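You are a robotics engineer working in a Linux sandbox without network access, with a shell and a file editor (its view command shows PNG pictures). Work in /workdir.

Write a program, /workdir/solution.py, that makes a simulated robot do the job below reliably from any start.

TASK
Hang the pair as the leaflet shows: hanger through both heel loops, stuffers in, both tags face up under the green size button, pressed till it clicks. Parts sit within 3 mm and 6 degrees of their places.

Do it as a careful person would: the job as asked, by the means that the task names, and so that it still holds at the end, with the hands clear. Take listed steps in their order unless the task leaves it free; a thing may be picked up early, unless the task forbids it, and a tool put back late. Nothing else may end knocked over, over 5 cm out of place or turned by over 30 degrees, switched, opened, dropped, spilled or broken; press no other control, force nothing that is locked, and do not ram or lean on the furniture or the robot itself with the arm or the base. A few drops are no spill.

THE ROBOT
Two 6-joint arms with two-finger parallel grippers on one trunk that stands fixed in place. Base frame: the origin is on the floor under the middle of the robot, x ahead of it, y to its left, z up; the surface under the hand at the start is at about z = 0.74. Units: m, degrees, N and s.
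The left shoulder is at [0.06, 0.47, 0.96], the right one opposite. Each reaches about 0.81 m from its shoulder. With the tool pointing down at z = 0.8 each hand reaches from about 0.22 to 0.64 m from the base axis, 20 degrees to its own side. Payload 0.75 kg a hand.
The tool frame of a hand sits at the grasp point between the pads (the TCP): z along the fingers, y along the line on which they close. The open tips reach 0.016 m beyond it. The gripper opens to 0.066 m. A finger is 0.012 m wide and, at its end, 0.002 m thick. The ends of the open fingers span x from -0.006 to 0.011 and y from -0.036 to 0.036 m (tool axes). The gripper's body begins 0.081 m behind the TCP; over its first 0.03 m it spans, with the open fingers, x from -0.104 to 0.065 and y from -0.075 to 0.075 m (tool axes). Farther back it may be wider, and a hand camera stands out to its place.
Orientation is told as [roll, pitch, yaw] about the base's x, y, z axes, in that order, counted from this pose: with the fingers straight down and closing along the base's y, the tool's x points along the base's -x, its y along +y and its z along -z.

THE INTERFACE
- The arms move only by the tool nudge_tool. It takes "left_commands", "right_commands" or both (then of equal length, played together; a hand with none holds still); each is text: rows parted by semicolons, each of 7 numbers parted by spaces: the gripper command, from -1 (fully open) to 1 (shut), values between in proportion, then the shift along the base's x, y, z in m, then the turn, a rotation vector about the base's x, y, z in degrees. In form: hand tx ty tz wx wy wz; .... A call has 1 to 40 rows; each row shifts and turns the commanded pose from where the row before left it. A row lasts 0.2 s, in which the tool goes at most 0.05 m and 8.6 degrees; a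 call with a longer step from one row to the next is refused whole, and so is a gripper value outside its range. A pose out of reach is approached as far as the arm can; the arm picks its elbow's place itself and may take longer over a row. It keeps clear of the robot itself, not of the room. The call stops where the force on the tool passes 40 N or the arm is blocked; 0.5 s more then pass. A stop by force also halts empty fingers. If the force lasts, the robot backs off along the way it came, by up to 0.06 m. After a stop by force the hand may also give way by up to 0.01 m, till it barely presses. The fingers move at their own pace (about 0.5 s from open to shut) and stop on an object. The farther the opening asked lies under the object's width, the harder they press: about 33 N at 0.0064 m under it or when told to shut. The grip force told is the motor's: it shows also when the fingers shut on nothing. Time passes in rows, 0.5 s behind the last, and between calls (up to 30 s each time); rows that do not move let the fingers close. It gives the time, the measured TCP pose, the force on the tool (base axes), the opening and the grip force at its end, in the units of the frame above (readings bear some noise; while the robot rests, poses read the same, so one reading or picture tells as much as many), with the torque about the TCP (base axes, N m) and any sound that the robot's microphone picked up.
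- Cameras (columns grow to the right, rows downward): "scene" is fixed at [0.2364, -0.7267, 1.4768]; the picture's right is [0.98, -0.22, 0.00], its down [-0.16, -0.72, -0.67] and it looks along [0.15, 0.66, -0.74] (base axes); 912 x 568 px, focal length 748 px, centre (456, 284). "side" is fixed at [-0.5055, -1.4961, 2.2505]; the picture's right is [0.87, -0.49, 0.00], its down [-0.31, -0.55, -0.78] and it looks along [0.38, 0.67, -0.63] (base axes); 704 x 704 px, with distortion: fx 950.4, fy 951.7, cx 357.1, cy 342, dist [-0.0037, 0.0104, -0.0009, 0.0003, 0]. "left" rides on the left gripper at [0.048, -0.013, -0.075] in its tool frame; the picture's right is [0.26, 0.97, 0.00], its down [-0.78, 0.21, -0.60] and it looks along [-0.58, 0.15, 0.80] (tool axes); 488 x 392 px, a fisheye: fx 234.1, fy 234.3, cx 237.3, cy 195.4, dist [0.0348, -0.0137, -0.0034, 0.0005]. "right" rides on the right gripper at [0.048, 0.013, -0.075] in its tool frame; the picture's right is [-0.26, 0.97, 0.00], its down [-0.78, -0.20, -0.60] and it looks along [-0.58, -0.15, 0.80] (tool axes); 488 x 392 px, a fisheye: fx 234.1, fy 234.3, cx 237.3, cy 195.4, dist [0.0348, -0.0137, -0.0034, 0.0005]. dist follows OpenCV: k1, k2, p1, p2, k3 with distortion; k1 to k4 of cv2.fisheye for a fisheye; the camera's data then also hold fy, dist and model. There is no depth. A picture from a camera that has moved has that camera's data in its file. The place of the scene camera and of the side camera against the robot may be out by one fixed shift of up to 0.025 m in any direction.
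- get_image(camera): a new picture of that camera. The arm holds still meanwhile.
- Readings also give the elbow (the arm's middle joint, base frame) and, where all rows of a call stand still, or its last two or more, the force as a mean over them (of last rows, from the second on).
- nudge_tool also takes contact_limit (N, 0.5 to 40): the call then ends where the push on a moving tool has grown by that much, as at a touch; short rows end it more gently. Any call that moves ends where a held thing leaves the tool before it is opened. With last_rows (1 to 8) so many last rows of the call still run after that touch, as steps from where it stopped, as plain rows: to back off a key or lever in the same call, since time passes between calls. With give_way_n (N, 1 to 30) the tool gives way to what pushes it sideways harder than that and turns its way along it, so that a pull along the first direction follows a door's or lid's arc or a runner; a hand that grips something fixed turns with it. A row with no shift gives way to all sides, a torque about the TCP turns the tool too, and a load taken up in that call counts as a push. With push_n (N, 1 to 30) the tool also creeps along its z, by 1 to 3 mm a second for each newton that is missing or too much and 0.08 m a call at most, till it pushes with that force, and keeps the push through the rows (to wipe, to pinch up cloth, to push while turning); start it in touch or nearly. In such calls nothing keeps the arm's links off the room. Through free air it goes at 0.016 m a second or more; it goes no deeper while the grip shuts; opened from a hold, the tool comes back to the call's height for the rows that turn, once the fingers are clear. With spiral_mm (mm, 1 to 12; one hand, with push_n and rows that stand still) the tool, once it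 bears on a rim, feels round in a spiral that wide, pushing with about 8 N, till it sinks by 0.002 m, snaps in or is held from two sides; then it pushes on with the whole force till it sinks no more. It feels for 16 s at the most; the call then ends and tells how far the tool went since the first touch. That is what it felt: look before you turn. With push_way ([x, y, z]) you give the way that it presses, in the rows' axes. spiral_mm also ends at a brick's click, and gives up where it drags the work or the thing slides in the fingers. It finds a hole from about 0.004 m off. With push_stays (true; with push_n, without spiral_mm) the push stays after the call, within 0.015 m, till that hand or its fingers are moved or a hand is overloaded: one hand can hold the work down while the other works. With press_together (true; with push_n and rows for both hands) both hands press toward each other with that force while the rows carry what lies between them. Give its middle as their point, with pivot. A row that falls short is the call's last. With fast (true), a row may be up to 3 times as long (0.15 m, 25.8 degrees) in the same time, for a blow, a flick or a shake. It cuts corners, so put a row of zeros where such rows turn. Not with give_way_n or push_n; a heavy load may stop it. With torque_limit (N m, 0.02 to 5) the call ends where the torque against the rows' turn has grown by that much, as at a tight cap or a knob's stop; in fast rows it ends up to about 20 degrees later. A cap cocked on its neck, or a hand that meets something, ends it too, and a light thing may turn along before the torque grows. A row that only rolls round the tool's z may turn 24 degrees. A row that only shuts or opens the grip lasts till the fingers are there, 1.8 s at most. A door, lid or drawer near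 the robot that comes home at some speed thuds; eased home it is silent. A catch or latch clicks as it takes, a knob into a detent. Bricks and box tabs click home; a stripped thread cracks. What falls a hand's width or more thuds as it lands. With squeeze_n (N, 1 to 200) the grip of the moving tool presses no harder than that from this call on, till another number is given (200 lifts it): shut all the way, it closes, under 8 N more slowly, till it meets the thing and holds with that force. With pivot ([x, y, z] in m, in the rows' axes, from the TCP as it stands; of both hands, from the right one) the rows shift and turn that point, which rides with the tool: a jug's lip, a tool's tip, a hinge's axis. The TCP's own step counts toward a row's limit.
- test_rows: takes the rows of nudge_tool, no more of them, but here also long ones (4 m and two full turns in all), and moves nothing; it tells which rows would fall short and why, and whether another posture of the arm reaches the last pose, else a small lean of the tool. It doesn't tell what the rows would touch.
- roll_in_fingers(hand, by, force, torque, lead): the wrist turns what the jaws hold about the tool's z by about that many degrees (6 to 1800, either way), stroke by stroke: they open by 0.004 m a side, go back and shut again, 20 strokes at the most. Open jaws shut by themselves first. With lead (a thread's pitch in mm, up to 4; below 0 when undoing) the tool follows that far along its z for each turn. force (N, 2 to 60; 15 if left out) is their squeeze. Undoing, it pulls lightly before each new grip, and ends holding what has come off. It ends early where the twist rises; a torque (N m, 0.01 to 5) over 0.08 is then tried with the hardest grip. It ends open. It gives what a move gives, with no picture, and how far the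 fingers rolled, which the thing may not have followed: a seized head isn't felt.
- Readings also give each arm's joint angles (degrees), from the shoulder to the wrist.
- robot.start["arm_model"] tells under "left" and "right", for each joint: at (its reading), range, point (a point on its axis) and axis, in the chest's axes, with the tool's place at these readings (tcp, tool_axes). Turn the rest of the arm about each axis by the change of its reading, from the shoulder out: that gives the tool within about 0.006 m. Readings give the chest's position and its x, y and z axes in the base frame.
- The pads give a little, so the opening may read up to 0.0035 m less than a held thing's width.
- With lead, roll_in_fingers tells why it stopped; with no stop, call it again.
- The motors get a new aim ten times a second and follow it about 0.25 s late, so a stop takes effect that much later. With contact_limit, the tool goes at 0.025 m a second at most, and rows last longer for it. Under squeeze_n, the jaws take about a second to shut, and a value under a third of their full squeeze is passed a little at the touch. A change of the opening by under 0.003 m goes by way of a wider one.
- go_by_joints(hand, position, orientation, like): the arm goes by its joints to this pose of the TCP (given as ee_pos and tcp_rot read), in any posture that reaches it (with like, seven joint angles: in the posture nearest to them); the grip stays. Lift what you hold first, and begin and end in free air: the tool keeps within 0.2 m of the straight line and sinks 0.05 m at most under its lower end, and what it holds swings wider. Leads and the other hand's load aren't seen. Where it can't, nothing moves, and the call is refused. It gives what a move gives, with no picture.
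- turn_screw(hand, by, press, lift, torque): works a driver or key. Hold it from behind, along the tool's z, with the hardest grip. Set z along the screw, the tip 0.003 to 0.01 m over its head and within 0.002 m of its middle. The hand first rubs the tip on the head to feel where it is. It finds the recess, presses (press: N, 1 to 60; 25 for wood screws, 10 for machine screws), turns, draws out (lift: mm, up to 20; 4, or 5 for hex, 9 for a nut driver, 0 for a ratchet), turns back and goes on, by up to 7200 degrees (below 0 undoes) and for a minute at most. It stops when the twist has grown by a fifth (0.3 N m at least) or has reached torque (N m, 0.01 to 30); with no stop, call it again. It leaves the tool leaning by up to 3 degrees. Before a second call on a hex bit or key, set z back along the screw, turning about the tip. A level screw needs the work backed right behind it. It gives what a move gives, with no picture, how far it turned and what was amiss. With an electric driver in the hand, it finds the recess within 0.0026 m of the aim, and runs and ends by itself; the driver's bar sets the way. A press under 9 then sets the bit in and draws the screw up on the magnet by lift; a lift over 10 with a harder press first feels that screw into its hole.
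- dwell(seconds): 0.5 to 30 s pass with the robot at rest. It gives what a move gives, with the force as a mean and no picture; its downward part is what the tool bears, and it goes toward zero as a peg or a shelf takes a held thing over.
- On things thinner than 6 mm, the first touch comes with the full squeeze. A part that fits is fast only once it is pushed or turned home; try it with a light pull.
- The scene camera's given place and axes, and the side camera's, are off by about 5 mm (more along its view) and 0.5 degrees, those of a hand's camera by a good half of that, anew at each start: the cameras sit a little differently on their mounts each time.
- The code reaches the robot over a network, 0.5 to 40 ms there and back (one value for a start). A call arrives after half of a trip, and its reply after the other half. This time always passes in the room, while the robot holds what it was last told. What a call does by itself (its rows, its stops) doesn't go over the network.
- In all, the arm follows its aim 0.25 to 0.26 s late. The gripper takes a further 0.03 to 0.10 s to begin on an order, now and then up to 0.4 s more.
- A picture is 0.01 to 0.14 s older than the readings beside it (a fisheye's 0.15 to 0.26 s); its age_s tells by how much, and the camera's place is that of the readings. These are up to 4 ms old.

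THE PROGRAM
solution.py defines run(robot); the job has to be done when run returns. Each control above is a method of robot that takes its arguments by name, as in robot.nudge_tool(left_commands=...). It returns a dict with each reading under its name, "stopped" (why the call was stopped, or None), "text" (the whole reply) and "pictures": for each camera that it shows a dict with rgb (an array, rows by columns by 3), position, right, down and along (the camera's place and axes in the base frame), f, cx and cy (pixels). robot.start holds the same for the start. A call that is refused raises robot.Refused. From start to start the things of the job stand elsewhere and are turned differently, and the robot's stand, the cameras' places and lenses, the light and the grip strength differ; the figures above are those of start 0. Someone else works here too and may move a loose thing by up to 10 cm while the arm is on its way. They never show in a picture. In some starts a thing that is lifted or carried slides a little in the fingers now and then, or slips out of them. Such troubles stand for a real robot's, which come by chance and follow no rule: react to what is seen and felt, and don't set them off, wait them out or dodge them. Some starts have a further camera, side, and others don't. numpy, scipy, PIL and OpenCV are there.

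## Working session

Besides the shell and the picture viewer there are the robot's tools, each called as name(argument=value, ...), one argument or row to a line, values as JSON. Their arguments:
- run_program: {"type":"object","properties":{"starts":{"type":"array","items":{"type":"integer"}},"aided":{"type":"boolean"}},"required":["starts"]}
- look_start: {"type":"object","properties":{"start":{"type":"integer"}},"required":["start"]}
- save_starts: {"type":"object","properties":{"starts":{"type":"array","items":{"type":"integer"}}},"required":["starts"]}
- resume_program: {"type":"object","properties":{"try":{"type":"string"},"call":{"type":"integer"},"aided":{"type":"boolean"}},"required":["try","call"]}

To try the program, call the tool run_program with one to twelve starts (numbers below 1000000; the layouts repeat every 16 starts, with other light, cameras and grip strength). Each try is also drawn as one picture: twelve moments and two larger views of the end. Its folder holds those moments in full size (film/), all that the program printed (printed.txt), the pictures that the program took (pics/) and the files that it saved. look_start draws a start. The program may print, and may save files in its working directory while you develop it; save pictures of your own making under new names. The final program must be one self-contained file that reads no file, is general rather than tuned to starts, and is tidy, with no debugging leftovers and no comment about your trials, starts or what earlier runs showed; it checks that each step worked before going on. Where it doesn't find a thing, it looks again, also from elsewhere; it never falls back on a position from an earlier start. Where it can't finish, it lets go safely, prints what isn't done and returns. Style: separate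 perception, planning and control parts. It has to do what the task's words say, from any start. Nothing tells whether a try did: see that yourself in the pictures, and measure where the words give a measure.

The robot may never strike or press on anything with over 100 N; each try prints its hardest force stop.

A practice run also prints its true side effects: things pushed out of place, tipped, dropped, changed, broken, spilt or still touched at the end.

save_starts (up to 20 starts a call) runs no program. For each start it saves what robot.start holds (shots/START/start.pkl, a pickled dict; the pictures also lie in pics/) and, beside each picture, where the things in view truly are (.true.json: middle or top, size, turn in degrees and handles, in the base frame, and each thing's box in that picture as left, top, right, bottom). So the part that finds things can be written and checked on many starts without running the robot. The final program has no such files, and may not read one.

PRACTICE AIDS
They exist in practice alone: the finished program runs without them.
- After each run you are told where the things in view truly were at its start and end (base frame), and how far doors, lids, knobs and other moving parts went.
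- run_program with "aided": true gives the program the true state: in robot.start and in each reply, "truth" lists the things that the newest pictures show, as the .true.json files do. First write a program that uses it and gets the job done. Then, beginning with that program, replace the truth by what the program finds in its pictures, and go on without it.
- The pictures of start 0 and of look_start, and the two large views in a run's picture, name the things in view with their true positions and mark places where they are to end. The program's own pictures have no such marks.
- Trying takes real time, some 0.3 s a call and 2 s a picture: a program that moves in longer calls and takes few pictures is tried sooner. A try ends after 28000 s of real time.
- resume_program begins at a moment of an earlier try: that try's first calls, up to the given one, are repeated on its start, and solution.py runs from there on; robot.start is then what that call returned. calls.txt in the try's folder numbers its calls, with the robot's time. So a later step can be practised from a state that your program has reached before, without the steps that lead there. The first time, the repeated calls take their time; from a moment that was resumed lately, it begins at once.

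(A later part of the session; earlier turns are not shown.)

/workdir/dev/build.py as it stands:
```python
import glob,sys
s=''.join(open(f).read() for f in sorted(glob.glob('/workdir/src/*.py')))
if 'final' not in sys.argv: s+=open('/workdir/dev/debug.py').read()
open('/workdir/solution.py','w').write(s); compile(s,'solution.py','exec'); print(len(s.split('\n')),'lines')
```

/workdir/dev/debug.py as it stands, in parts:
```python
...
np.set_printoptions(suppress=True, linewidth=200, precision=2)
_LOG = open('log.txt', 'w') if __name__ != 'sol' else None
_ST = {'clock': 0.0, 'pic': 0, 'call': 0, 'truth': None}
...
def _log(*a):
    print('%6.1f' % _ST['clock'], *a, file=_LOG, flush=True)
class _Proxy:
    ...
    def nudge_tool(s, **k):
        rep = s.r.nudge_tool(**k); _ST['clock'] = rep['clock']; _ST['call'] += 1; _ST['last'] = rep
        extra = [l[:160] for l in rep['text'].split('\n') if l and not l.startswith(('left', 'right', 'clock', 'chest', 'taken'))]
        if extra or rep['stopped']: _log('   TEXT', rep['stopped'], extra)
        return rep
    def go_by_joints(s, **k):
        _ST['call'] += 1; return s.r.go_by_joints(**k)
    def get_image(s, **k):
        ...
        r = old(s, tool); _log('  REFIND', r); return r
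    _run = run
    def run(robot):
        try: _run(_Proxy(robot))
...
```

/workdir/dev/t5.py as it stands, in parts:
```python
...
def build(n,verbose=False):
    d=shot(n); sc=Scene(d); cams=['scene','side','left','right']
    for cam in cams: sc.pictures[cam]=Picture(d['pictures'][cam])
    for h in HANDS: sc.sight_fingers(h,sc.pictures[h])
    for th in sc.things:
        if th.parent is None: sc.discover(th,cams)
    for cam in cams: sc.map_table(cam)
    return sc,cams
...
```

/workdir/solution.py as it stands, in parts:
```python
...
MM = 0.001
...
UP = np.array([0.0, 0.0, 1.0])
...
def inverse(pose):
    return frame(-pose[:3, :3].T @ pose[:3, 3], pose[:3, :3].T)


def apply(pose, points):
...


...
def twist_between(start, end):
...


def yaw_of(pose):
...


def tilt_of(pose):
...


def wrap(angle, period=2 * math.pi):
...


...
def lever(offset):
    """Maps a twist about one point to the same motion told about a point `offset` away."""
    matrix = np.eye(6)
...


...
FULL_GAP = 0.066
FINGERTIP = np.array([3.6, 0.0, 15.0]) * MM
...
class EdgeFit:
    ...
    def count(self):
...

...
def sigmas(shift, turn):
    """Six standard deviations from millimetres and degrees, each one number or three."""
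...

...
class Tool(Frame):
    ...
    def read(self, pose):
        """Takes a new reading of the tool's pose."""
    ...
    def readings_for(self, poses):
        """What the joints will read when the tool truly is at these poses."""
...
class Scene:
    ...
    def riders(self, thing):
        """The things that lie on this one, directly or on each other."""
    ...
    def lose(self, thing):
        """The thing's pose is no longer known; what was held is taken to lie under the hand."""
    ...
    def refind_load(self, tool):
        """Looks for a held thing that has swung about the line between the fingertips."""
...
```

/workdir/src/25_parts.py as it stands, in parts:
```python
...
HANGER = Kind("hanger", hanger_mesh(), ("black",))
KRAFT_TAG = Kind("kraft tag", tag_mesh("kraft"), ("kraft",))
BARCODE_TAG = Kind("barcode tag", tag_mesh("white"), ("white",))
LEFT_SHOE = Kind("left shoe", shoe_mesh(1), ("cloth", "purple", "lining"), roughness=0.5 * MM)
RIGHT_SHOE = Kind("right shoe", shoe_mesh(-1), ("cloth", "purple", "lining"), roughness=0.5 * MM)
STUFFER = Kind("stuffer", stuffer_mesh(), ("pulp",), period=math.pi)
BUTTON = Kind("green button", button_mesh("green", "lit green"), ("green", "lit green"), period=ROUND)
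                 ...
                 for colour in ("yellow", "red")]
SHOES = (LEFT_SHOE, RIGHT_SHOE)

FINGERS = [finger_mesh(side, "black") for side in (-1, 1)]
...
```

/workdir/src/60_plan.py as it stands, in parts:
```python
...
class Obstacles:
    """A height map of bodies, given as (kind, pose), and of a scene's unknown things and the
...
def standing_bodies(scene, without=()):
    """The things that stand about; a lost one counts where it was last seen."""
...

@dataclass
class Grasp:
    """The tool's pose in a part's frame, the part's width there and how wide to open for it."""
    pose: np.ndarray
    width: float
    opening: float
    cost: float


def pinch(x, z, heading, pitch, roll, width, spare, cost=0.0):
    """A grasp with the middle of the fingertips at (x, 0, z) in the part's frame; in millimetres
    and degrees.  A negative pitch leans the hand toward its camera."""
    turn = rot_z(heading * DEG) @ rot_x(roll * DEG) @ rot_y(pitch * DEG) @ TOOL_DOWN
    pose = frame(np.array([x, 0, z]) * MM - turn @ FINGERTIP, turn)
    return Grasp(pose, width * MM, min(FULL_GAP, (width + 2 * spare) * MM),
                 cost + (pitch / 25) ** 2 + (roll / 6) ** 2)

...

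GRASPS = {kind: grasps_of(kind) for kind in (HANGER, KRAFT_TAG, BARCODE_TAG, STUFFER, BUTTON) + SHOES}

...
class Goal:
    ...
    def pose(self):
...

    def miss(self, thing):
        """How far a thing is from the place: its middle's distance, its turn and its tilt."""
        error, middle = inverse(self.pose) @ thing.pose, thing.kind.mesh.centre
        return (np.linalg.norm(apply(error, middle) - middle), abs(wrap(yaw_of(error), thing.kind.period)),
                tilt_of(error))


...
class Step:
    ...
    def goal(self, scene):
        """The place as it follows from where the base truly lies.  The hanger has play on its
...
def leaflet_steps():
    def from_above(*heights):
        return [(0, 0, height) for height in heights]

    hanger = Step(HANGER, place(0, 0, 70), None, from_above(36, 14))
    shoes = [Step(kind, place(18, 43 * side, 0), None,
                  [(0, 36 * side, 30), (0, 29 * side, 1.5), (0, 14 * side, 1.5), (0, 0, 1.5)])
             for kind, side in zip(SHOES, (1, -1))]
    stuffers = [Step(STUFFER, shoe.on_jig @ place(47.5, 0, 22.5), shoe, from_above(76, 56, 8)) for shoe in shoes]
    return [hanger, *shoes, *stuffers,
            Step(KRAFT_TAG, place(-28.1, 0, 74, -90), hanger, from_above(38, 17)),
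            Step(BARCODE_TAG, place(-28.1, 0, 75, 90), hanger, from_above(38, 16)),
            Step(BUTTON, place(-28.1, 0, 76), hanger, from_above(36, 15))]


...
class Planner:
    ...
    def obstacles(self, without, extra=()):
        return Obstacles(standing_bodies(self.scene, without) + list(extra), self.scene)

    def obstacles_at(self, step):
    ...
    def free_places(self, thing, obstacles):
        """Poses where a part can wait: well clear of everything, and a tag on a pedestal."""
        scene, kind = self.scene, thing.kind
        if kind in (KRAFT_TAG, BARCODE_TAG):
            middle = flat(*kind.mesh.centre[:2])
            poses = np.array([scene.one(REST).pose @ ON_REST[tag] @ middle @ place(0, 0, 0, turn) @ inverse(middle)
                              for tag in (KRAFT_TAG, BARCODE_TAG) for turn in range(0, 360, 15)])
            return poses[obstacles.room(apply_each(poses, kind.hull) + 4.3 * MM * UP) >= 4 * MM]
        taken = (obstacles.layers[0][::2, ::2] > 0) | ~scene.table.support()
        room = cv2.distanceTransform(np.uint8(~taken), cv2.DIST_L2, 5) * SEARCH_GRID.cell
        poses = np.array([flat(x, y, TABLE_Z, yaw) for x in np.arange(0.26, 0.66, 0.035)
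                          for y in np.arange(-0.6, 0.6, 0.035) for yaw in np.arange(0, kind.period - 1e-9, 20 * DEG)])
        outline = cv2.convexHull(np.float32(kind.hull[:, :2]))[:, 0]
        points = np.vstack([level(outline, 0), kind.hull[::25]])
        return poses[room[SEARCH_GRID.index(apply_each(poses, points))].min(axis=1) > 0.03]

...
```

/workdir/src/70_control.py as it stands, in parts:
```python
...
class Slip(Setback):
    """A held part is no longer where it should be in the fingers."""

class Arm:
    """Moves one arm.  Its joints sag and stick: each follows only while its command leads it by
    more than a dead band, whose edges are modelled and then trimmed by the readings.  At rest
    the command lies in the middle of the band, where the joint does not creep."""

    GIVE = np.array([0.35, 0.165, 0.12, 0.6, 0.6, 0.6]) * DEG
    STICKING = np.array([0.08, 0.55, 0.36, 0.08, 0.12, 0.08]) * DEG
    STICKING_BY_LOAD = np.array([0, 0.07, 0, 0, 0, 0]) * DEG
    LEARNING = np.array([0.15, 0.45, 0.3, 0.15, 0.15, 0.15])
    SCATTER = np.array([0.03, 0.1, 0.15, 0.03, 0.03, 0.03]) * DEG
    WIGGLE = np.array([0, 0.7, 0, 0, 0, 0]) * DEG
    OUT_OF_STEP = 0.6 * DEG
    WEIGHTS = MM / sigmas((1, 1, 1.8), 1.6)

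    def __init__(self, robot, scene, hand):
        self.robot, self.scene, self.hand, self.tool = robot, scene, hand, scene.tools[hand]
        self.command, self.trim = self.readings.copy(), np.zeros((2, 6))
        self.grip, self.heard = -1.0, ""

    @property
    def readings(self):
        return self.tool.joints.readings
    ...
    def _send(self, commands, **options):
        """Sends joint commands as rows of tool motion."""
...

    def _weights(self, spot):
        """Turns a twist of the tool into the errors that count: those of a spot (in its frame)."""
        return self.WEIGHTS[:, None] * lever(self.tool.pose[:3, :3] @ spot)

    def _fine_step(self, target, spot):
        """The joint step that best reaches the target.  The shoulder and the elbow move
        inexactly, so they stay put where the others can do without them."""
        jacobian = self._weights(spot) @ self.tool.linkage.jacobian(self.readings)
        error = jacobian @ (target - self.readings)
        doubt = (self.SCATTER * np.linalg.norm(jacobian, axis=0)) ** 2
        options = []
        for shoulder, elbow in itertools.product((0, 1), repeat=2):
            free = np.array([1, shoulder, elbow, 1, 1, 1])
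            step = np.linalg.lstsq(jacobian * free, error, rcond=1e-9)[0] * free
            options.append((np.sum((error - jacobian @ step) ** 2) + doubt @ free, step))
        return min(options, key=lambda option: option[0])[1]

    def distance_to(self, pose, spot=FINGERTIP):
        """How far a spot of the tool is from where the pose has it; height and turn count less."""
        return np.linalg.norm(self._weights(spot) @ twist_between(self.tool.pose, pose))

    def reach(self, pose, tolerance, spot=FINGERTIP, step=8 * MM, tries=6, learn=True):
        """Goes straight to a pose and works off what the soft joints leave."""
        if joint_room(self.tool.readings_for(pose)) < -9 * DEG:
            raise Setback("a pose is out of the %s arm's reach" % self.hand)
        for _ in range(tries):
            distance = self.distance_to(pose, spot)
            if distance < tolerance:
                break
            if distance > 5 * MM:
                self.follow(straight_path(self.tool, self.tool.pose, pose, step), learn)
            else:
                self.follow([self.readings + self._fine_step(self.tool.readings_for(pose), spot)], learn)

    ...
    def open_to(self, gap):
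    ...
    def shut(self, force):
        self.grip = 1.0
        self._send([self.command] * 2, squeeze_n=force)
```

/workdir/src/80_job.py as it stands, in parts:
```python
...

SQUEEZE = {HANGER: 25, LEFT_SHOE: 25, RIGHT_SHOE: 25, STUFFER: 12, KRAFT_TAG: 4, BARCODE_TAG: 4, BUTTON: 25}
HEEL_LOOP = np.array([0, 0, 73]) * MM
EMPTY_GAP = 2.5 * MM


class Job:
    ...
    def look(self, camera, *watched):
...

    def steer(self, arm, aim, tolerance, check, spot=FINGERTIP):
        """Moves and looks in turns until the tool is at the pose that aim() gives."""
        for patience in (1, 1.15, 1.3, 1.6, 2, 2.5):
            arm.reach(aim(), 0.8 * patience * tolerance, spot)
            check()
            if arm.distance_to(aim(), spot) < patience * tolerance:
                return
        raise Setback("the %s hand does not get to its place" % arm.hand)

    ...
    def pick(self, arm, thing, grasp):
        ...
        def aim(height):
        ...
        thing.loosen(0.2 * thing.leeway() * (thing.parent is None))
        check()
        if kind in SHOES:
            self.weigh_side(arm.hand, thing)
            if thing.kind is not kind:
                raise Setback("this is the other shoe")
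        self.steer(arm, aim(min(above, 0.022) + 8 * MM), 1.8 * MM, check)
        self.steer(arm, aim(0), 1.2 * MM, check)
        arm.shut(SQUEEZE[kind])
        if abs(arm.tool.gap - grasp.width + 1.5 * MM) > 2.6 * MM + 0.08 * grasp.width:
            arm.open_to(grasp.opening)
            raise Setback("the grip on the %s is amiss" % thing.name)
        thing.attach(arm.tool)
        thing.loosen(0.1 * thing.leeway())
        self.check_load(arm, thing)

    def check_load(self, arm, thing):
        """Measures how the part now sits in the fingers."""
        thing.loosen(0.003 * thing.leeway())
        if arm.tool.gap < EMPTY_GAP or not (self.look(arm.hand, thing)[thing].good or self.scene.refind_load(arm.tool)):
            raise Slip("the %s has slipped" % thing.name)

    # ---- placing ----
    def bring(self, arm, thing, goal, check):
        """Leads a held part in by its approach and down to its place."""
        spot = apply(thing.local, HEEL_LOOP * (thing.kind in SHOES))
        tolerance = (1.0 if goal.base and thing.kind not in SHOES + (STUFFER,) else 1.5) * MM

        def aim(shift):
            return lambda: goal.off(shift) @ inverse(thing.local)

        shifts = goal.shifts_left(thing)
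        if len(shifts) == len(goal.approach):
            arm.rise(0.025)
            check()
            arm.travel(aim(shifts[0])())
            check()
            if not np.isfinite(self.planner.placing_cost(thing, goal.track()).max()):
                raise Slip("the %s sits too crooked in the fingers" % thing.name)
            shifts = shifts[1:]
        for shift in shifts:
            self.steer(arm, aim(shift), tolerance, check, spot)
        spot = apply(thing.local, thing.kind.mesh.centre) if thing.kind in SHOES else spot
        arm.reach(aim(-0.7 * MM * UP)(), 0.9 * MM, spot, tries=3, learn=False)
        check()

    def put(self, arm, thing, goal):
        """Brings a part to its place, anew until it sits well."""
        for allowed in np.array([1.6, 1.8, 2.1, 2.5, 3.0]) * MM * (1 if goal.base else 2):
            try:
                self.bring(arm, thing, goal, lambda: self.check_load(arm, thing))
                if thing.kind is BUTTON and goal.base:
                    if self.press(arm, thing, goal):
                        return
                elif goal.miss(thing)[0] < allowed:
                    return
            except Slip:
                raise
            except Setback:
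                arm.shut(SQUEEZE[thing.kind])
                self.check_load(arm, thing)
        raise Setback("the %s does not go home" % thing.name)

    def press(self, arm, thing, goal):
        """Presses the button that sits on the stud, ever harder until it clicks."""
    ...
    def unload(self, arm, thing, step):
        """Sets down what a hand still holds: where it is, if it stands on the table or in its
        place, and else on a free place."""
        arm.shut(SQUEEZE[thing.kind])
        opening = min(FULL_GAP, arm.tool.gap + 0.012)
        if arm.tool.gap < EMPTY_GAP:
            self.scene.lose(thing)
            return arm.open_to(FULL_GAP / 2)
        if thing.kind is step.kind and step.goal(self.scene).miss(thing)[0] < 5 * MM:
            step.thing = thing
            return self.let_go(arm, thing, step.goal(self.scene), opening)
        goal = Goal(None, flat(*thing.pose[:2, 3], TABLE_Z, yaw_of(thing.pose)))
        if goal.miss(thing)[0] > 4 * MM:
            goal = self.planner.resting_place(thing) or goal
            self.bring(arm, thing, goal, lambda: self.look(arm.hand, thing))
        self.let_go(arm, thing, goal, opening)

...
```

```bash
cd /workdir; python - <<'E'
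def sub(f,a,b,n=1):
    s=open(f).read(); assert s.count(a)>=1,(f,a); open(f,'w').write(s.replace(a,b) if n==0 else s.replace(a,b,n))
f='src/70_control.py'
sub(f,'''class Arm:
''','''@dataclass
class Focus:
    """What counts in a move: a spot in the tool frame, and turns as they show this far from it."""
    spot: np.ndarray
    size: float = 36 * MM

    def weights(self, pose):
        """Turns a twist of the tool at this pose into the errors that count; height counts less."""
        return np.r_[1, 1, 0.55, [self.size] * 3][:, None] * lever(pose[:3, :3] @ self.spot)


ON_FINGERTIPS = Focus(FINGERTIP)


class Arm:
''')
sub(f,'''    WEIGHTS = MM / sigmas((1, 1, 1.8), 1.6)
''','')
sub(f,'''    def _weights(self, spot):
        """Turns a twist of the tool into the errors that count: those of a spot (in its frame)."""
        return self.WEIGHTS[:, None] * lever(self.tool.pose[:3, :3] @ spot)

''','')
sub(f,'def _fine_step(self, target, spot)','def _fine_step(self, target, focus)')
sub(f,'self._weights(spot) @ self.tool.linkage','focus.weights(self.tool.pose) @ self.tool.linkage')
sub(f,'''    def distance_to(self, pose, spot=FINGERTIP):
        """How far a spot of the tool is from where the pose has it; height and turn count less."""
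        return np.linalg.norm(self._weights(spot) @ twist_between(self.tool.pose, pose))
''','''    def distance_to(self, pose, focus=ON_FINGERTIPS):
        return np.linalg.norm(focus.weights(self.tool.pose) @ twist_between(self.tool.pose, pose))
''')
sub(f,'spot=FINGERTIP, step','focus=ON_FINGERTIPS, step')
sub(f,'distance_to(pose, spot)','distance_to(pose, focus)')
sub(f,'readings_for(pose), spot)','readings_for(pose), focus)')
sub(f,'''        self.grip, self.heard = -1.0, ""
''','''        self.grip, self.held_gap, self.heard = -1.0, 0.0, ""
''')
sub(f,'''        self._send([self.command] * 2, squeeze_n=force)
''','''        self._send([self.command] * 2, squeeze_n=force)

    def has_lost_its_load(self):
        return self.tool.gap < self.held_gap - max(2.5 * MM, 0.2 * self.held_gap)
''')
f='src/60_plan.py'
sub(f,'''    def miss(self, thing):
        """How far a thing is from the place: its middle's distance, its turn and its tilt."""
        error, middle = inverse(self.pose) @ thing.pose, thing.kind.mesh.centre
        return (np.linalg.norm(apply(error, middle) - middle), abs(wrap(yaw_of(error), thing.kind.period)),
                tilt_of(error))
''','''    def offset(self, thing):
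        """Where a thing's middle is, from where it should be."""
        return thing.middle - apply(self.pose, thing.kind.mesh.centre)

    def miss(self, thing):
        """How far a thing is from the place: its middle's distance, its turn and its tilt."""
        error = inverse(self.pose) @ thing.pose
        return np.linalg.norm(self.offset(thing)), abs(wrap(yaw_of(error), thing.kind.period)), tilt_of(error)
''')
sub(f,'[(0, 36 * side, 30), (0, 29 * side, 1.5), (0, 14 * side, 1.5), (0, 0, 1.5)]','[(-1, 36 * side, 30), (-1, 29 * side, 2.5), (-1, 14 * side, 2.5), (0, 0, 2.5)]')
sub(f,'from_above(76, 56, 8)','from_above(76, 56, 9)')
sub(f,'''        return Obstacles(standing_bodies(self.scene, without) + list(extra), self.scene)
''','''        without = without + [rider for thing in without if thing for rider in self.scene.riders(thing)]
        return Obstacles(standing_bodies(self.scene, without) + list(extra), self.scene)
''')
f='src/80_job.py'
sub(f,'''SQUEEZE = {HANGER: 25, LEFT_SHOE: 25, RIGHT_SHOE: 25, STUFFER: 12, KRAFT_TAG: 4, BARCODE_TAG: 4, BUTTON: 25}
HEEL_LOOP = np.array([0, 0, 73]) * MM
EMPTY_GAP = 2.5 * MM
''','''# How a kind is handled: the squeeze (N), the height over its place from which it is let go, how
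# exactly it is led, and the spot of it and the distance from there that count (all millimetres).
Handling = collections.namedtuple("Handling", "squeeze drop tolerance spot size")
HANDLING = {HANGER: Handling(25, 0.0, 1.0, (0, 0, 0), 30), BUTTON: Handling(25, 0.0, 1.0, (0, 0, 0), 20),
            STUFFER: Handling(12, 2.5, 1.3, (0, 0, 15), 30),
            **dict.fromkeys(SHOES, Handling(25, 1.0, 1.5, (40, 0, 55), 50)),
            **dict.fromkeys(TAGS, Handling(4, 0.3, 1.0, (0, 0, 0), 25))}
''')
sub(f,'tolerance, check, spot=FINGERTIP):','tolerance, check, focus=ON_FINGERTIPS):')
sub(f,'patience * tolerance, spot)','patience * tolerance, focus)')
sub(f,'distance_to(aim(), spot)','distance_to(aim(), focus)')
sub(f,'''        arm.shut(SQUEEZE[kind])
''','''        arm.shut(HANDLING[kind].squeeze)
        arm.held_gap = arm.tool.gap
''')
sub(f,'''        if arm.tool.gap < EMPTY_GAP or not (self.look(arm.hand, thing)[thing].good or self.scene.refind_load(arm.tool)):
            raise Slip("the %s has slipped" % thing.name)
''','''        seen = not arm.has_lost_its_load() and self.look(arm.hand, thing)[thing].good
        if not seen:
            arm.shut(HANDLING[thing.kind].squeeze)
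        if arm.has_lost_its_load() or not (seen or self.scene.refind_load(arm.tool)):
            raise Slip("the %s has slipped" % thing.name)
''')
sub(f,'''        spot = apply(thing.local, HEEL_LOOP * (thing.kind in SHOES))
        tolerance = (1.0 if goal.base and thing.kind not in SHOES + (STUFFER,) else 1.5) * MM
''','''        handling = HANDLING[thing.kind]
        focus = Focus(apply(thing.local, np.array(handling.spot) * MM), handling.size * MM)
        tolerance = (handling.tolerance if goal.base else 2.0) * MM
''')
sub(f,'''tolerance, check, spot)
        spot = apply(thing.local, thing.kind.mesh.centre) if thing.kind in SHOES else spot
        arm.reach(aim(-0.7 * MM * UP)(), 0.9 * MM, spot, tries=3, learn=False)
''','''tolerance, check, focus)
        arm.reach(aim(handling.drop * MM * UP)(), 0.8 * tolerance, focus, tries=4, learn=False)
''')
sub(f,'np.array([1.6, 1.8, 2.1, 2.5, 3.0])','np.array([1.3, 1.5, 1.8, 2.1, 2.5])')
sub(f,'''                if thing.kind is BUTTON and goal.base:
                    if self.press(arm, thing, goal):
                        return
                elif goal.miss(thing)[0] < allowed:
                    return
''','''                offset = goal.offset(thing) - HANDLING[thing.kind].drop * MM * UP
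                if thing.kind is BUTTON and goal.base:
                    if self.press(arm, thing, goal):
                        return
                elif np.linalg.norm(offset[:2]) < allowed and abs(offset[2]) < allowed + MM:
                    return
''')
sub(f,'SQUEEZE[thing.kind]','HANDLING[thing.kind].squeeze',0)
sub(f,'''        if arm.tool.gap < EMPTY_GAP:
            self.scene.lose(thing)
            return arm.open_to(FULL_GAP / 2)
''','''        if arm.has_lost_its_load():
            return self.scene.lose(thing)
''')
sub('src/25_parts.py','''SHOES = (LEFT_SHOE, RIGHT_SHOE)
''','''SHOES, TAGS = (LEFT_SHOE, RIGHT_SHOE), (KRAFT_TAG, BARCODE_TAG)
''')
sub('src/60_plan.py','(HANGER, KRAFT_TAG, BARCODE_TAG, STUFFER, BUTTON) + SHOES','(HANGER, STUFFER, BUTTON) + SHOES + TAGS')
sub('src/60_plan.py','(KRAFT_TAG, BARCODE_TAG)','TAGS',0)
f='dev/debug.py'
sub(f,'''    _run = run
''','''    if _ONLY:
        _ls = leaflet_steps
        leaflet_steps = lambda: [x for i, x in enumerate(_ls()) if i in _ONLY]
    _run = run
''')
sub(f,'''_LOG = open''','''_ONLY = None
_LOG = open''')
sub(f,'''        _ST['call'] += 1; return s.r.go_by_joints(**k)''','''        _ST['call'] += 1
        try: rep = s.r.go_by_joints(**k)
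        except s.Refused as e: _log('   GOREFUSED', str(e)[:150]); raise
        _ST['clock'] = rep['clock']; _ST['last'] = rep
        if rep['stopped']: _log('   GOSTOP', rep['stopped'])
        return rep''')
open('dev/build.py','w').write('''import glob,sys
s=''.join(open(f).read() for f in sorted(glob.glob('/workdir/src/*.py')))
if 'final' not in sys.argv: s+=open('/workdir/dev/debug.py').read()
for a in sys.argv[1:]:
    if a.startswith('only='): s=s.replace('_ONLY = None','_ONLY = [%s]'%a[5:])
open('/workdir/solution.py','w').write(s); compile(s,'solution.py','exec'); print(len(s.split('\\n')),'lines')
''')
E
python dev/build.py only=0,5,6,7
```

```text
2405 lines
```

run_program(
  starts=[0,7,14],
  aided=true,
)

```text
start 0: the program ran to its end; ended at 660 s after 423 calls; force stops 0; side effects: none; picture: runs/018_start0/film.png
truly, at the start (base frame, m): studded hanger middle [0.297, 0.316, 0.771], turned -97.0 degrees; kraft tag middle [0.294, 0.216, 0.763], turned -97.0 degrees; barcode tag middle [0.285, 0.152, 0.763], turned -97.0 degrees; light blue trainer middle [0.358, -0.362, 0.782], turned 13.0 degrees; pulp stuffer middle [0.355, -0.174, 0.772], turned 108.0 degrees; light blue trainer middle [0.47, 0.087, 0.782], turned 1.0 degrees; pulp stuffer middle [0.251, -0.248, 0.772], turned -116.0 degrees; green size button middle [0.201, 0.334, 0.748], turned -103.0 degrees; shoe strap middle [0.47, 0.096, 0.802], turned to -0.0 degrees (shut 0.0, open 110.0); yellow size button middle [0.42, 0.22, 0.748], turned -90.0 degrees; tag rest middle [0.298, 0.251, 0.751], turned -97.0 degrees; red size button middle [0.46, 0.28, 0.748], turned -90.0 degrees; shoe strap middle [0.356, -0.353, 0.802], turned to -0.0 degrees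 (shut 0.0, open 110.0); leaflet middle [0.714, -0.053, 0.873], turned -82.0 degrees
truly, at the end (base frame, m): studded hanger middle [0.311, 0.287, 0.766], turned -105.0 degrees; kraft tag middle [0.306, 0.207, 0.763], turned -97.0 degrees; barcode tag middle [0.298, 0.142, 0.763], turned -98.0 degrees; light blue trainer middle [0.358, -0.362, 0.782], turned 13.0 degrees; pulp stuffer middle [0.355, -0.174, 0.772], turned 108.0 degrees; light blue trainer middle [0.47, 0.087, 0.782], turned 1.0 degrees; pulp stuffer middle [0.251, -0.248, 0.772], turned -116.0 degrees; green size button middle [0.201, 0.334, 0.748], turned -103.0 degrees; shoe strap middle [0.356, -0.353, 0.802], turned to -0.0 degrees (shut 0.0, open 110.0); tag rest middle [0.311, 0.241, 0.751], turned -98.0 degrees; yellow size button middle [0.42, 0.22, 0.748], turned -90.0 degrees
truly, parts that move: shoe strap turns from 0 (shut) to 110 (open) degrees: -0 at the start, -0 to -0 on the way, -0 at the end; shoe strap turns from 0 (shut) to 110 (open) degrees: -0 at the start, -0 to -0 on the way, -0 at the end; shoe strap turns from 0 (shut) to 110 (open) degrees: -0 at the start, -0 to -0 on the way, -0 at the end
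Not done: hanger, kraft tag, barcode tag, green button

start 7: the program ran to its end; ended at 506 s after 362 calls; force stops 0; side effects: none; picture: runs/018_start7/film.png
truly, at the start (base frame, m): studded hanger middle [0.309, 0.47, 0.771], turned -101.0 degrees; kraft tag middle [0.299, 0.37, 0.763], turned -101.0 degrees; barcode tag middle [0.287, 0.306, 0.763], turned -101.0 degrees; light blue trainer middle [0.504, -0.214, 0.782], turned -97.0 degrees; pulp stuffer middle [0.31, -0.057, 0.772], turned 23.0 degrees; light blue trainer middle [0.517, -0.04, 0.782], turned -153.0 degrees; pulp stuffer middle [0.381, -0.311, 0.772], turned -45.0 degrees; green size button middle [0.306, 0.149, 0.748], turned 10.0 degrees; shoe strap middle [0.521, -0.049, 0.802], turned to -0.0 degrees (shut 0.0, open 110.0); shoe strap middle [0.513, -0.215, 0.802], turned to -0.0 degrees (shut 0.0, open 110.0); yellow size button middle [0.47, 0.32, 0.748], turned -90.0 degrees; tag rest middle [0.306, 0.404, 0.751], turned -101.0 degrees; red size button middle [0.51, 0.38, 0.748], turned -90.0 degrees; leaflet middle [0.756, 0.018, 0.873], turned -81.0 degrees
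truly, at the end (base frame, m): studded hanger middle [0.356, 0.048, 0.819], turned -88.0 degrees; kraft tag middle [0.355, 0.068, 0.815], turned 180.0 degrees; barcode tag middle [0.355, 0.028, 0.816], turned 1.0 degrees; light blue trainer middle [0.504, -0.214, 0.782], turned -97.0 degrees; pulp stuffer middle [0.31, -0.057, 0.772], turned 23.0 degrees; light blue trainer middle [0.517, -0.04, 0.782], turned -153.0 degrees; pulp stuffer middle [0.381, -0.311, 0.772], turned -45.0 degrees; green size button middle [0.306, 0.149, 0.748], turned 10.0 degrees; tag rest middle [0.306, 0.404, 0.751], turned -101.0 degrees; yellow size button middle [0.47, 0.32, 0.748], turned -90.0 degrees
truly, parts that move: shoe strap turns from 0 (shut) to 110 (open) degrees: -0 at the start, -0 to -0 on the way, -0 at the end; shoe strap turns from 0 (shut) to 110 (open) degrees: -0 at the start, -0 to -0 on the way, -0 at the end; shoe strap turns from 0 (shut) to 110 (open) degrees: -0 at the start, -0 to -0 on the way, -0 at the end
Not done: green button

start 14: the program ran to its end; ended at 650 s after 553 calls; force stops 1, the hardest at 40 N; side effects: none; picture: runs/018_start14/film.png
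truly, at the start (base frame, m): studded hanger middle [0.354, 0.127, 0.771], turned -95.0 degrees; kraft tag middle [0.354, 0.027, 0.763], turned -95.0 degrees; barcode tag middle [0.348, -0.038, 0.763], turned -95.0 degrees; light blue trainer middle [0.555, -0.525, 0.782], turned -75.0 degrees; pulp stuffer middle [0.544, -0.038, 0.772], turned 25.0 degrees; light blue trainer middle [0.495, -0.405, 0.782], turned 88.0 degrees; pulp stuffer middle [0.358, -0.34, 0.772], turned -49.0 degrees; green size button middle [0.479, -0.12, 0.748], turned -49.0 degrees; tag rest middle [0.357, 0.062, 0.751], turned -95.0 degrees; yellow size button middle [0.52, 0.12, 0.748], turned -90.0 degrees; red size button middle [0.56, 0.18, 0.748], turned -90.0 degrees; shoe strap middle [0.485, -0.404, 0.802], turned to -0.0 degrees (shut 0.0, open 110.0)
truly, at the end (base frame, m): studded hanger middle [0.529, -0.091, 0.749], turned -147.0 degrees; kraft tag middle [0.544, -0.078, 0.745], turned 124.0 degrees; barcode tag middle [0.511, -0.101, 0.745], turned -56.0 degrees; light blue trainer middle [0.555, -0.525, 0.782], turned -75.0 degrees; pulp stuffer middle [0.587, -0.019, 0.755], turned 119.0 degrees; light blue trainer middle [0.495, -0.405, 0.782], turned 88.0 degrees; pulp stuffer middle [0.358, -0.34, 0.772], turned -49.0 degrees; green size button middle [0.343, -0.263, 0.748], turned -141.0 degrees; tag rest middle [0.359, 0.063, 0.751], turned -96.0 degrees
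truly, parts that move: shoe strap turns from 0 (shut) to 110 (open) degrees: -0 at the start, -0 to -0 on the way, -0 at the end; shoe strap turns from 0 (shut) to 110 (open) degrees: -0 at the start, -0 to -0 on the way, -0 at the end; shoe strap turns from 0 (shut) to 110 (open) degrees: -0 at the start, -0 to -0 on the way, -0 at the end
Not done: hanger, kraft tag, barcode tag, green button
```

```bash
cd /workdir; cat > dev/sm.sh <<'E'
#!/bin/bash
for d in "$@"; do echo "== $d"; grep -E "SETBACK|PLACED|CARRY|EXC|BRING|UNLOAD|brought|REFIND|END|TEXT|GOREF|GOSTOP|FALLEN" /workdir/runs/$d/log.txt | cut -c1-${W:-160} | head -${N:-60}; done
E
cat > dev/lg.sh <<'E'
#!/bin/bash
# lg.sh run t0 t1
awk -v a=$2 -v b=$3 '$1+0>=a && $1+0<=b' /workdir/runs/$1/log.txt | sed 's/ dq .* el / el /; s/  */ /g; s/\[ /[/g' | cut -c1-${W:-170}
E
chmod +x dev/*.sh; N=32 dev/sm.sh 018_start0 018_start7 018_start14
```

```text
== 018_start0
  19.1 CARRY hanger left final tip [-28.   0.   8.] lean 20c roll 0 cost 2.3 from [324. 307. 762.] -7 to [335. -56. 810.] 0 call 9
  90.3 SETBACK hanger : the left hand does not get to its place
  94.0 CARRY hanger left final tip [-28.   0.   8.] lean 15b roll 0 cost 2.3 from [323. 312. 762.] -7 to [333. -51. 810.] 0 call 77
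 131.2 SETBACK hanger : the grip on the hanger is amiss
 133.3 CARRY hanger left final tip [-28.   0.   8.] lean 20c roll 0 cost 2.3 from [327. 312. 762.] -8 to [336. -52. 810.] -0 call 106
 163.5 SETBACK hanger : the grip on the hanger is amiss
 165.6 CARRY hanger left final tip [-28.   0.   8.] lean 20c roll 0 cost 2.3 from [329. 311. 762.] -8 to [337. -52. 810.] -0 call 124
 251.9 SETBACK hanger : the left hand does not get to its place
 255.4 CARRY hanger left final tip [-28.   0.   8.] lean 20c roll 0 cost 2.3 from [327. 311. 761.] -8 to [335. -51. 810.] -0 call 222
 297.1 SETBACK hanger : the hanger has moved
 301.0 CARRY hanger left final tip [-28.   0.   8.] lean 20b roll 0 cost 2.3 from [345. 294. 762.] -7 to [334. -51. 810.] -0 call 270
 332.7 SETBACK hanger : the hanger has moved
 443.2 SETBACK hanger : the hanger is nowhere to be seen
 546.3 SETBACK hanger : the hanger is nowhere to be seen
 650.2 SETBACK hanger : the hanger is nowhere to be seen
 659.9 END cpu 77 pics 130 calls 423
== 018_start7
  20.7 CARRY hanger left final tip [-28.   0.   7.] lean 5c roll 0 cost 0.9 from [339. 467. 762.] -11 to [384.  52. 810.] -0 call 9
  60.0   brought hanger 1.0 mm 0.2 0.3 deg [ 0.21 -0.05  1.04] el 72
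  63.1 PLACED hanger 0.8 mm 0.8 0.2 deg [ 0.12 -0.42 -0.07]
  63.1 CARRY kraft tag left final tip [-36.   0.  -3.] lean 5c roll 0 cost 1.3 from [333. 363. 762.] -11 to [366.  46. 814.] -90 call 39
 106.1   brought kraft tag 4.8 mm 0.0 9.2 deg [0.16 0.82 7.8 ] el 83
 122.9   BRINGFAIL the left hand does not get to its place
 142.6   brought kraft tag 1.4 mm 0.2 0.6 deg [-0.28  0.97  0.99] el 75
 145.6 PLACED kraft tag 1.0 mm 0.6 0.1 deg [-0.39  0.71  0.13]
 145.6 CARRY barcode tag left final tip [-36.   0.  -3.] lean 5c roll 0 cost 5.3 from [321. 300. 762.] -11 to [367.  47. 815.] 90 call 117
 186.9 SETBACK barcode tag : the grip on the barcode tag is amiss
 189.1 CARRY barcode tag left final tip [-36.   0.  -3.] lean 0b roll 0 cost 5.1 from [321. 300. 762.] -11 to [367.  47. 815.] 90 call 153
 228.3   brought barcode tag 2.7 mm 0.2 3.7 deg [-1.34 -0.73  3.55] el 52
 243.2   brought barcode tag 1.3 mm 0.2 0.1 deg [-1.26 -0.45  0.32] el 53
 246.2 PLACED barcode tag 0.7 mm 0.5 0.1 deg [-0.52 -0.55  0.28]
 246.2 CARRY green button left final tip [0. 0. 6.] lean 5b roll 0 cost 0.5 from [319. 147. 740.] 0 to [367.  45. 816.] -0 call 195
 264.9 SETBACK green button : the green button has moved
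 278.1 CARRY green button left final tip [0. 0. 6.] lean 5b roll 0 cost 0.5 from [319. 146. 740.] 0 to [367.  45. 816.] -0 call 212
 301.5 SETBACK green button : the green button has moved
 315.0 CARRY green button left final tip [0. 0. 6.] lean 5b roll 0 cost 0.5 from [319. 146. 740.] 0 to [366.  45. 816.] -0 call 235
 338.7 SETBACK green button : the green button has moved
 352.3 CARRY green button left final tip [0. 0. 6.] lean 5b roll 0 cost 0.5 from [319. 146. 740.] 0 to [366.  45. 816.] -0 call 257
 375.6 SETBACK green button : the green button has moved
 389.5 CARRY green button left final tip [0. 0. 6.] lean 5b roll 0 cost 0.5 from [318. 146. 740.] 0 to [366.  45. 816.] -0 call 280
 408.3 SETBACK green button : the green button has moved
 412.8 CARRY green button left final tip [0. 0. 6.] lean 5b roll 0 cost 0.5 from [318. 146. 740.] 0 to [366.  45. 816.] -1 call 294
 421.1 SETBACK green button : the green button has moved
 424.6 CARRY green button left final tip [0. 0. 6.] lean 5b roll 0 cost 0.5 from [318. 146. 740.] 0 to [366.  45. 816.] -1 call 305
 432.3 SETBACK green button : the green button has moved
 435.7 CARRY green button left final tip [0. 0. 7.] lean 10b roll 0 cost 0.6 from [318. 146. 740.] 0 to [366.  45. 816.] -1 call 316
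 450.6 SETBACK green button : the green button has moved
 464.9 CARRY green button left final tip [0. 0. 7.] lean 10b roll 0 cost 0.6 from [318. 146. 740.] 0 to [366.  45. 816.] -1 call 338
 491.2 SETBACK green button : the green button has moved
== 018_start14
  20.5 CARRY hanger right final tip [-28.   0.   9.] lean 35c roll 0 cost 4.6 from [378. 128. 762.] -5 to [ 433. -146.  810.] 1 call 9
  57.4 SETBACK hanger : the right hand does not get to its place
  60.5 CARRY hanger right final tip [-28.   0.   9.] lean 35c roll 0 cost 4.6 from [375. 128. 762.] -4 to [ 437. -140.  810.] 1 call 41
 101.2   REFIND True
 122.3   brought hanger 0.4 mm 0.1 0.1 deg [0.19 0.32 0.11] el 104
 125.5 PLACED hanger 0.4 mm 0.2 0.2 deg [-0.09  0.43 -0.27]
 125.5 CARRY kraft tag right final tip [-36.   0.  -4.] lean 6b roll -4 cost 4.5 from [378.  35. 762.] -5 to [ 410. -139.  814.] -89 call 103
 164.6   brought kraft tag 0.5 mm 0.1 0.4 deg [0.07 0.11 0.67] el 74
 167.5 PLACED kraft tag 0.5 mm 0.2 0.1 deg [-0.31  0.45  0.21]
 167.5 CARRY barcode tag right final tip [-36.   0.  -3.] lean 5c roll 0 cost 1.7 from [372. -31. 762.] -5 to [ 409. -140.  815.] 91 call 136
 205.0   brought barcode tag 7.0 mm 0.5 12.4 deg [ 0.19 -1.06 11.17] el 94
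 222.3   brought barcode tag 7.7 mm 0.4 13.3 deg [ 0.34 -1.31 12.12] el 85
 232.4   brought barcode tag 6.6 mm 0.3 12.4 deg [-0.54 -1.09 10.78] el 75
 245.9   brought barcode tag 7.2 mm 0.3 10.7 deg [-1.57 -0.92 10.69] el 65
 254.8   brought barcode tag 8.4 mm 0.1 1.9 deg [ 0.4  -0.88  8.84] el 55
 254.8 SETBACK barcode tag : the barcode tag does not go home
 254.8 UNLOAD barcode tag
 271.8   brought barcode tag 1.3 mm 0.1 0.2 deg [-0.32 -0.68  1.13] el 93
 277.6 CARRY barcode tag right final tip [-36.   0.  -3.] lean 5c roll 0 cost 4.2 from [333. -33. 762.] -170 to [ 409. -141.  815.] 91 call 227
 326.3   brought barcode tag 1.3 mm 0.1 0.4 deg [0.62 0.12 1.07] el 90
 329.2 PLACED barcode tag 0.8 mm 0.2 0.2 deg [0.51 0.47 0.48]
 329.2 CARRY green button right final tip [0. 0. 6.] lean 5b roll 0 cost 5.8 from [ 483. -110.  740.] -0 to [ 409. -140.  816.] -59 call 266
 359.0    TEXT None ['heard: snap']
 362.4   brought green button 1.5 mm 0.0 0.4 deg [-0.41  0.28  1.47] el 87
 386.4   BRINGFAIL the right hand does not get to its place
 403.4   BRINGFAIL the right hand does not get to its place
 410.6   REFIND True
 420.2   BRINGFAIL the right hand does not get to its place
 448.1   brought green button 1.0 mm 0.0 0.3 deg [-0.1   0.82  0.6 ] el 73
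 453.4    TEXT None ['heard: pop']
 455.7    TEXT stopped in row 2 (right hand): the force on the tool passed its limit at 40 N (the readings are from after the stop); the commanded pose is now t
 457.4    TEXT None ['stops so far: 1, the hardest at 40 N']
```

```bash
cd /workdir; awk '$1+0>=19 && $1+0<=62' runs/018_start0/log.txt | sed 's/  */ /g; s/\[ /[/g' | cut -c1-230
```

```text
 19.1 mv r n19 224.1mm err [0.6 1.5 1.5] [0.2 0.1 -0.2] dq [9. -9. 9. 0.16 -9. -9. ] qe [-0.16 0.13 -0.39 0.1 0.06 0.02] trim [-0.06 0.04 -0.02 0.12] el 122 F [0.9, 1.2, -1.6]
 19.1 pic 1 call 7 scene 0.2s lef:0.58/260/1 res:0.59/202/1 jig:0.75/260/0 rig:0.53/260/2 han:0.38/134/0 stu:0.47/74/0 stu:0.54/72/0 bar:0.63/121/0 kra:0.67/121/0 yel:0.51/23/0 red:0.42/22/0 gre:0.37/28/0
 19.1 pic 2 call 8 side 0.2s res:0.53/16/0 lef:0.57/260/1 rig:0.57/190/0 jig:0.59/15/0 stu:-0.17/12/0! stu:0.10/31/1! red:-0.19/9/0!
 19.1 pic 3 call 9 scene 0.3s lef:0.59/260/1 res:0.59/208/0 jig:0.75/260/0 rig:0.55/260/1 han:0.38/134/0 stu:0.47/74/0 stu:0.54/72/0 bar:0.62/121/0 kra:0.66/121/0 yel:0.52/23/0 red:0.39/22/0 gre:0.38/28/0
 19.1 CARRY hanger left final tip [-28. 0. 8.] lean 20c roll 0 cost 2.3 from [324. 307. 762.] -7 to [335. -56. 810.] 0 call 9
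 34.5 mv l n33 289.5mm err [2. -1.9 0.5] [-0.2 -0.5 -0.3] dq [9. 9. 9. -9. -9. 9.] qe [-0.18 0.13 -0.21 -0.47 -0.36 0.65] trim [-0.14 0.03 -0.15 0.12] el 142 F [5.1, -3.7, -3.3]
 34.5 pic 4 call 12 left 0.6s res:0.04/146/22!! jig:0.07/56/0!! kra:0.20/99/14! lef:-0.03/27/2!! bar:0.30/40/9 gre:0.05/39/0! stu:-0.09/31/0!! *han:-0.00/260/9!!
 34.5 pic 5 call 13 scene 0.2s lef:0.58/260/1 res:0.64/207/0 jig:0.74/260/0 rig:0.56/260/1 han:0.39/133/0 stu:0.45/74/0 stu:0.57/72/0 bar:0.61/120/0 kra:0.62/121/0 yel:0.55/22/0 red:0.38/22/0 gre:0.33/28/0
 37.6 mv l n6 36.4mm err [-1.6 0.5 -0.8] [0.1 0.1 -0.1] dq [1.07 7.04 1.53 -7.8 -6.84 9. ] qe [-0.07 -0. 0.27 -0.07 -0.17 0.13] trim [-0.14 0.01 -0.15 0.04] el 144 F [-2.2, 1.9, -3.7]
 38.9 mv l n1 1.6mm err [-0.1 -0.6 0.3] [-0.1 0.1 -0.2] dq [0.37 0. 0. -1.37 0.07 1.55] qe [-0.01 0.03 -0.09 -0.13 0.22 0.23] trim [-0.14 0.01 -0.15 0.04] el 144 F [2.9, -0.7, -2.7]
 38.9 pic 6 call 16 left 0.5s res:0.08/199/22!! jig:0.06/59/1!! kra:0.21/98/7! bar:0.35/36/7 lef:-0.17/12/0! gre:0.01/78/0!! stu:-0.09/27/0!! *han:0.00/260/6!!
 38.9 pic 7 call 17 scene 0.4s lef:0.59/260/0 res:0.63/204/0 jig:0.76/260/0 rig:0.54/260/0 han:0.39/132/0 stu:0.45/74/0 stu:0.57/72/0 bar:0.61/120/0 kra:0.58/121/0 yel:0.56/23/0 red:0.38/22/0 gre:0.36/28/0
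 41.6 mv l n1 3.1mm err [1. 0.2 0.5] [0.2 -0. 0. ] dq [-0.18 0.32 0. 0.7 -0.99 -1.19] qe [-0.01 -0.04 -0.21 0.69 0.1 -0.69] trim [-0.13 0.01 -0.13 0.04] el 144 F [-2.1, 1.0, -2.5]
 41.6 pic 8 call 20 left 0.3s res:0.10/196/14!! rig:-0.08/49/0!! jig:0.04/56/0!! kra:0.21/92/0! bar:0.26/38/0! lef:-0.13/14/0! gre:0.00/72/1!! stu:-0.08/27/0!! *han:0.01/260/9!!
 41.6 pic 9 call 21 scene 0.4s lef:0.59/260/1 res:0.63/206/0 jig:0.75/260/0 rig:0.55/260/0 han:0.40/130/0 stu:0.45/74/0 stu:0.56/72/0 bar:0.61/120/0 kra:0.58/121/0 yel:0.56/23/0 red:0.39/22/0 gre:0.36/28/0
 41.6 steered [-0.24 0.92 0.24] [0.2 -0.5 0.23]
 44.1 mv l n3 16.9mm err [2. -1. 1.8] [-0.1 -0.3 0.2] dq [0.13 4.07 -0.14 -6.16 -2.16 6.91] qe [-0.06 -0.28 -0.19 0.08 0. -0.3 ] trim [-0.09 0.07 -0.01 0.05] el 144 F [0.2, 0.6, -1.7]
 45.3 mv l n1 2.6mm err [1.5 -0.9 1.7] [-0.2 -0.4 0.1] dq [0.09 0.28 0. 0.43 0.39 -0.15] qe [-0.08 -0.31 -0.07 -0.15 -0.09 -0.04] trim [-0.05 0.07 0.13 0.05] el 144 F [-2.1, -1.2, 0.4]
 46.5 mv l n1 2.4mm err [1.3 -0.4 1.6] [-0.1 -0.2 0.1] dq [0.09 0.33 0. 0.33 0.19 -0.14] qe [0.05 -0.26 -0.13 0.13 0.12 -0.27] trim [-0.02 0.07 0.25 0.05] el 144 F [0.4, 1.0, 2.2]
 47.6 mv l n1 2.0mm err [1.2 -0.5 1.5] [-0.1 -0.3 0.1] dq [-0.05 0.31 0. 0.2 0.06 -0.05] qe [-0.04 -0.29 -0.04 0.07 -0.06 -0.19] trim [0.02 0.07 0.38 0.05] el 144 F [1.8, 1.8, 2.3]
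 48.7 mv l n1 1.9mm err [1.3 -0.5 1.3] [-0.1 -0.3 0.2] dq [0.04 0.3 0. 0.05 0.13 0.09] qe [-0.03 -0.24 -0.07 -0.02 -0.05 -0.19] trim [0.05 0.07 0.48 0.05] el 144 F [-3.2, 1.4, 3.6]
 49.8 mv l n1 1.9mm err [1.2 -0.5 1.4] [-0.2 -0.2 -0.1] dq [0.03 0.27 0. 0.19 0.15 0.02] qe [0.05 -0.2 -0.15 0.11 0.2 -0.05] trim [0.08 0.07 0.57 0.05] el 144 F [-1.7, -0.5, 2.4]
 49.8 pic 10 call 28 left 0.4s res:0.15/168/26!! rig:-0.08/44/0!! jig:0.03/62/0!! kra:0.22/101/3! bar:0.32/36/4 lef:-0.27/4/0! gre:0.06/44/0!! stu:-0.08/28/1!! *han:0.02/260/13!!
 49.8 pic 11 call 29 scene 0.2s lef:0.59/260/1 res:0.67/201/0 jig:0.75/260/0 rig:0.56/260/0 han:0.40/127/1 stu:0.45/74/0 stu:0.56/72/0 bar:0.62/120/0 kra:0.59/121/0 yel:0.55/23/0 red:0.39/22/0 gre:0.31/28/0
 51.5 mv l n1 3.4mm err [1.8 -1.5 3. ] [-0.4 -0.3 -0.2] dq [-0.02 0.62 0. 0.02 -0.43 0.18] qe [0.06 -0.44 -0.25 -0.03 0.45 0.12] trim [0.14 0.07 0.77 0.05] el 144 F [0.6, -0.3, 7.1]
 52.7 mv l n1 3.6mm err [1.8 -1.8 3.1] [-0.4 -0.4 -0.1] dq [-0.05 0.53 0. 0.71 -0.1 -0.77] qe [-0.06 -0.5 -0.15 -0.3 0.23 0.27] trim [0.21 0.07 1. 0.05] el 143 F [-6.1, -0.1, 7.0]
 54.5 mv l n1 3.8mm err [1.9 -1.5 2.8] [-0.6 -0.4 -0.1] dq [0.06 0.56 0. 0.65 -0.01 -0.6 ] qe [0.12 -0.41 -0.12 -0.76 0.26 0.88] trim [0.26 0.07 1.18 0.05] el 143 F [-6.4, 1.9, 8.8]
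 55.6 mv l n1 3.6mm err [2.3 -1.6 2.9] [-0.6 -0.4 -0. ] dq [-0.11 0.46 0. 1.06 -0.09 -1.16] qe [0.12 -0.38 -0.22 -0.57 0.34 0.59] trim [0.32 0.07 1.2 0.05] el 143 F [-3.7, -0.9, 11.4]
 56.7 mv l n1 3.8mm err [2.4 -1.5 2.8] [-0.4 -0.5 0.1] dq [-0.12 0.47 0. 1.07 -0.01 -1.07] qe [0.03 -0.44 -0.15 -0.49 0.1 0.32] trim [0.38 0.07 1.2 0.05] el 143 F [-5.3, -0.1, 13.0]
 57.9 mv l n1 5.1mm err [2.4 -1.2 2.6] [-0.4 -0.5 -0. ] dq [0.11 0. 1.42 -3.25 -1.75 3.44] qe [0.07 -0.41 -0.17 -0.33 0.14 0.36] trim [0.38 0.08 1.2 0.1 ] el 144 F [-1.3, 2.5, 16.8]
 57.9 pic 12 call 37 left 0.3s res:0.15/172/28!! rig:-0.08/41/0!! jig:0.10/38/1! kra:0.24/101/4! bar:0.33/30/4 lef:-0.24/5/0! gre:0.05/54/1!! stu:-0.08/26/1!! *han:0.01/260/11!!
 57.9 pic 13 call 38 scene 0.2s lef:0.58/260/0 res:0.64/201/0 jig:0.75/260/0 rig:0.55/260/0 han:0.36/126/1 stu:0.46/74/0 stu:0.59/72/0 bar:0.62/120/0 kra:0.60/121/0 yel:0.54/23/0 red:0.39/22/0 gre:0.32/28/0
 59.5 mv l n1 3.9mm err [3.1 -2.3 3.3] [-0.5 -0.6 -0. ] dq [-0.22 0.54 0. 1.16 -0.34 -1.19] qe [-0. -0.44 -0.32 -0.49 0.25 0.39] trim [0.44 0.08 1.2 0.1 ] el 144 F [-2.7, 0.4, 19.5]
 60.6 mv l n1 4.8mm err [3.2 -3.1 3.5] [-0.4 -0.6 0.2] dq [0.02 0.55 0. 1.44 0.22 -1.31] qe [-0.28 -0.49 -0.35 -0.28 0.06 -0.27] trim [0.5 0.08 1.2 0.1 ] el 144 F [-4.7, 0.8, 15.4]
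 61.8 mv l n1 6.0mm err [3.1 -2.3 3.1] [-0.5 -0.5 -0.1] dq [0.27 0.2 1.01 -1.7 -0.93 2.2 ] qe [0. -0.37 -0.39 -0.34 0.32 0.36] trim [0.55 0.12 1.2 0.22] el 144 F [-0.8, 2.2, 18.8]
```

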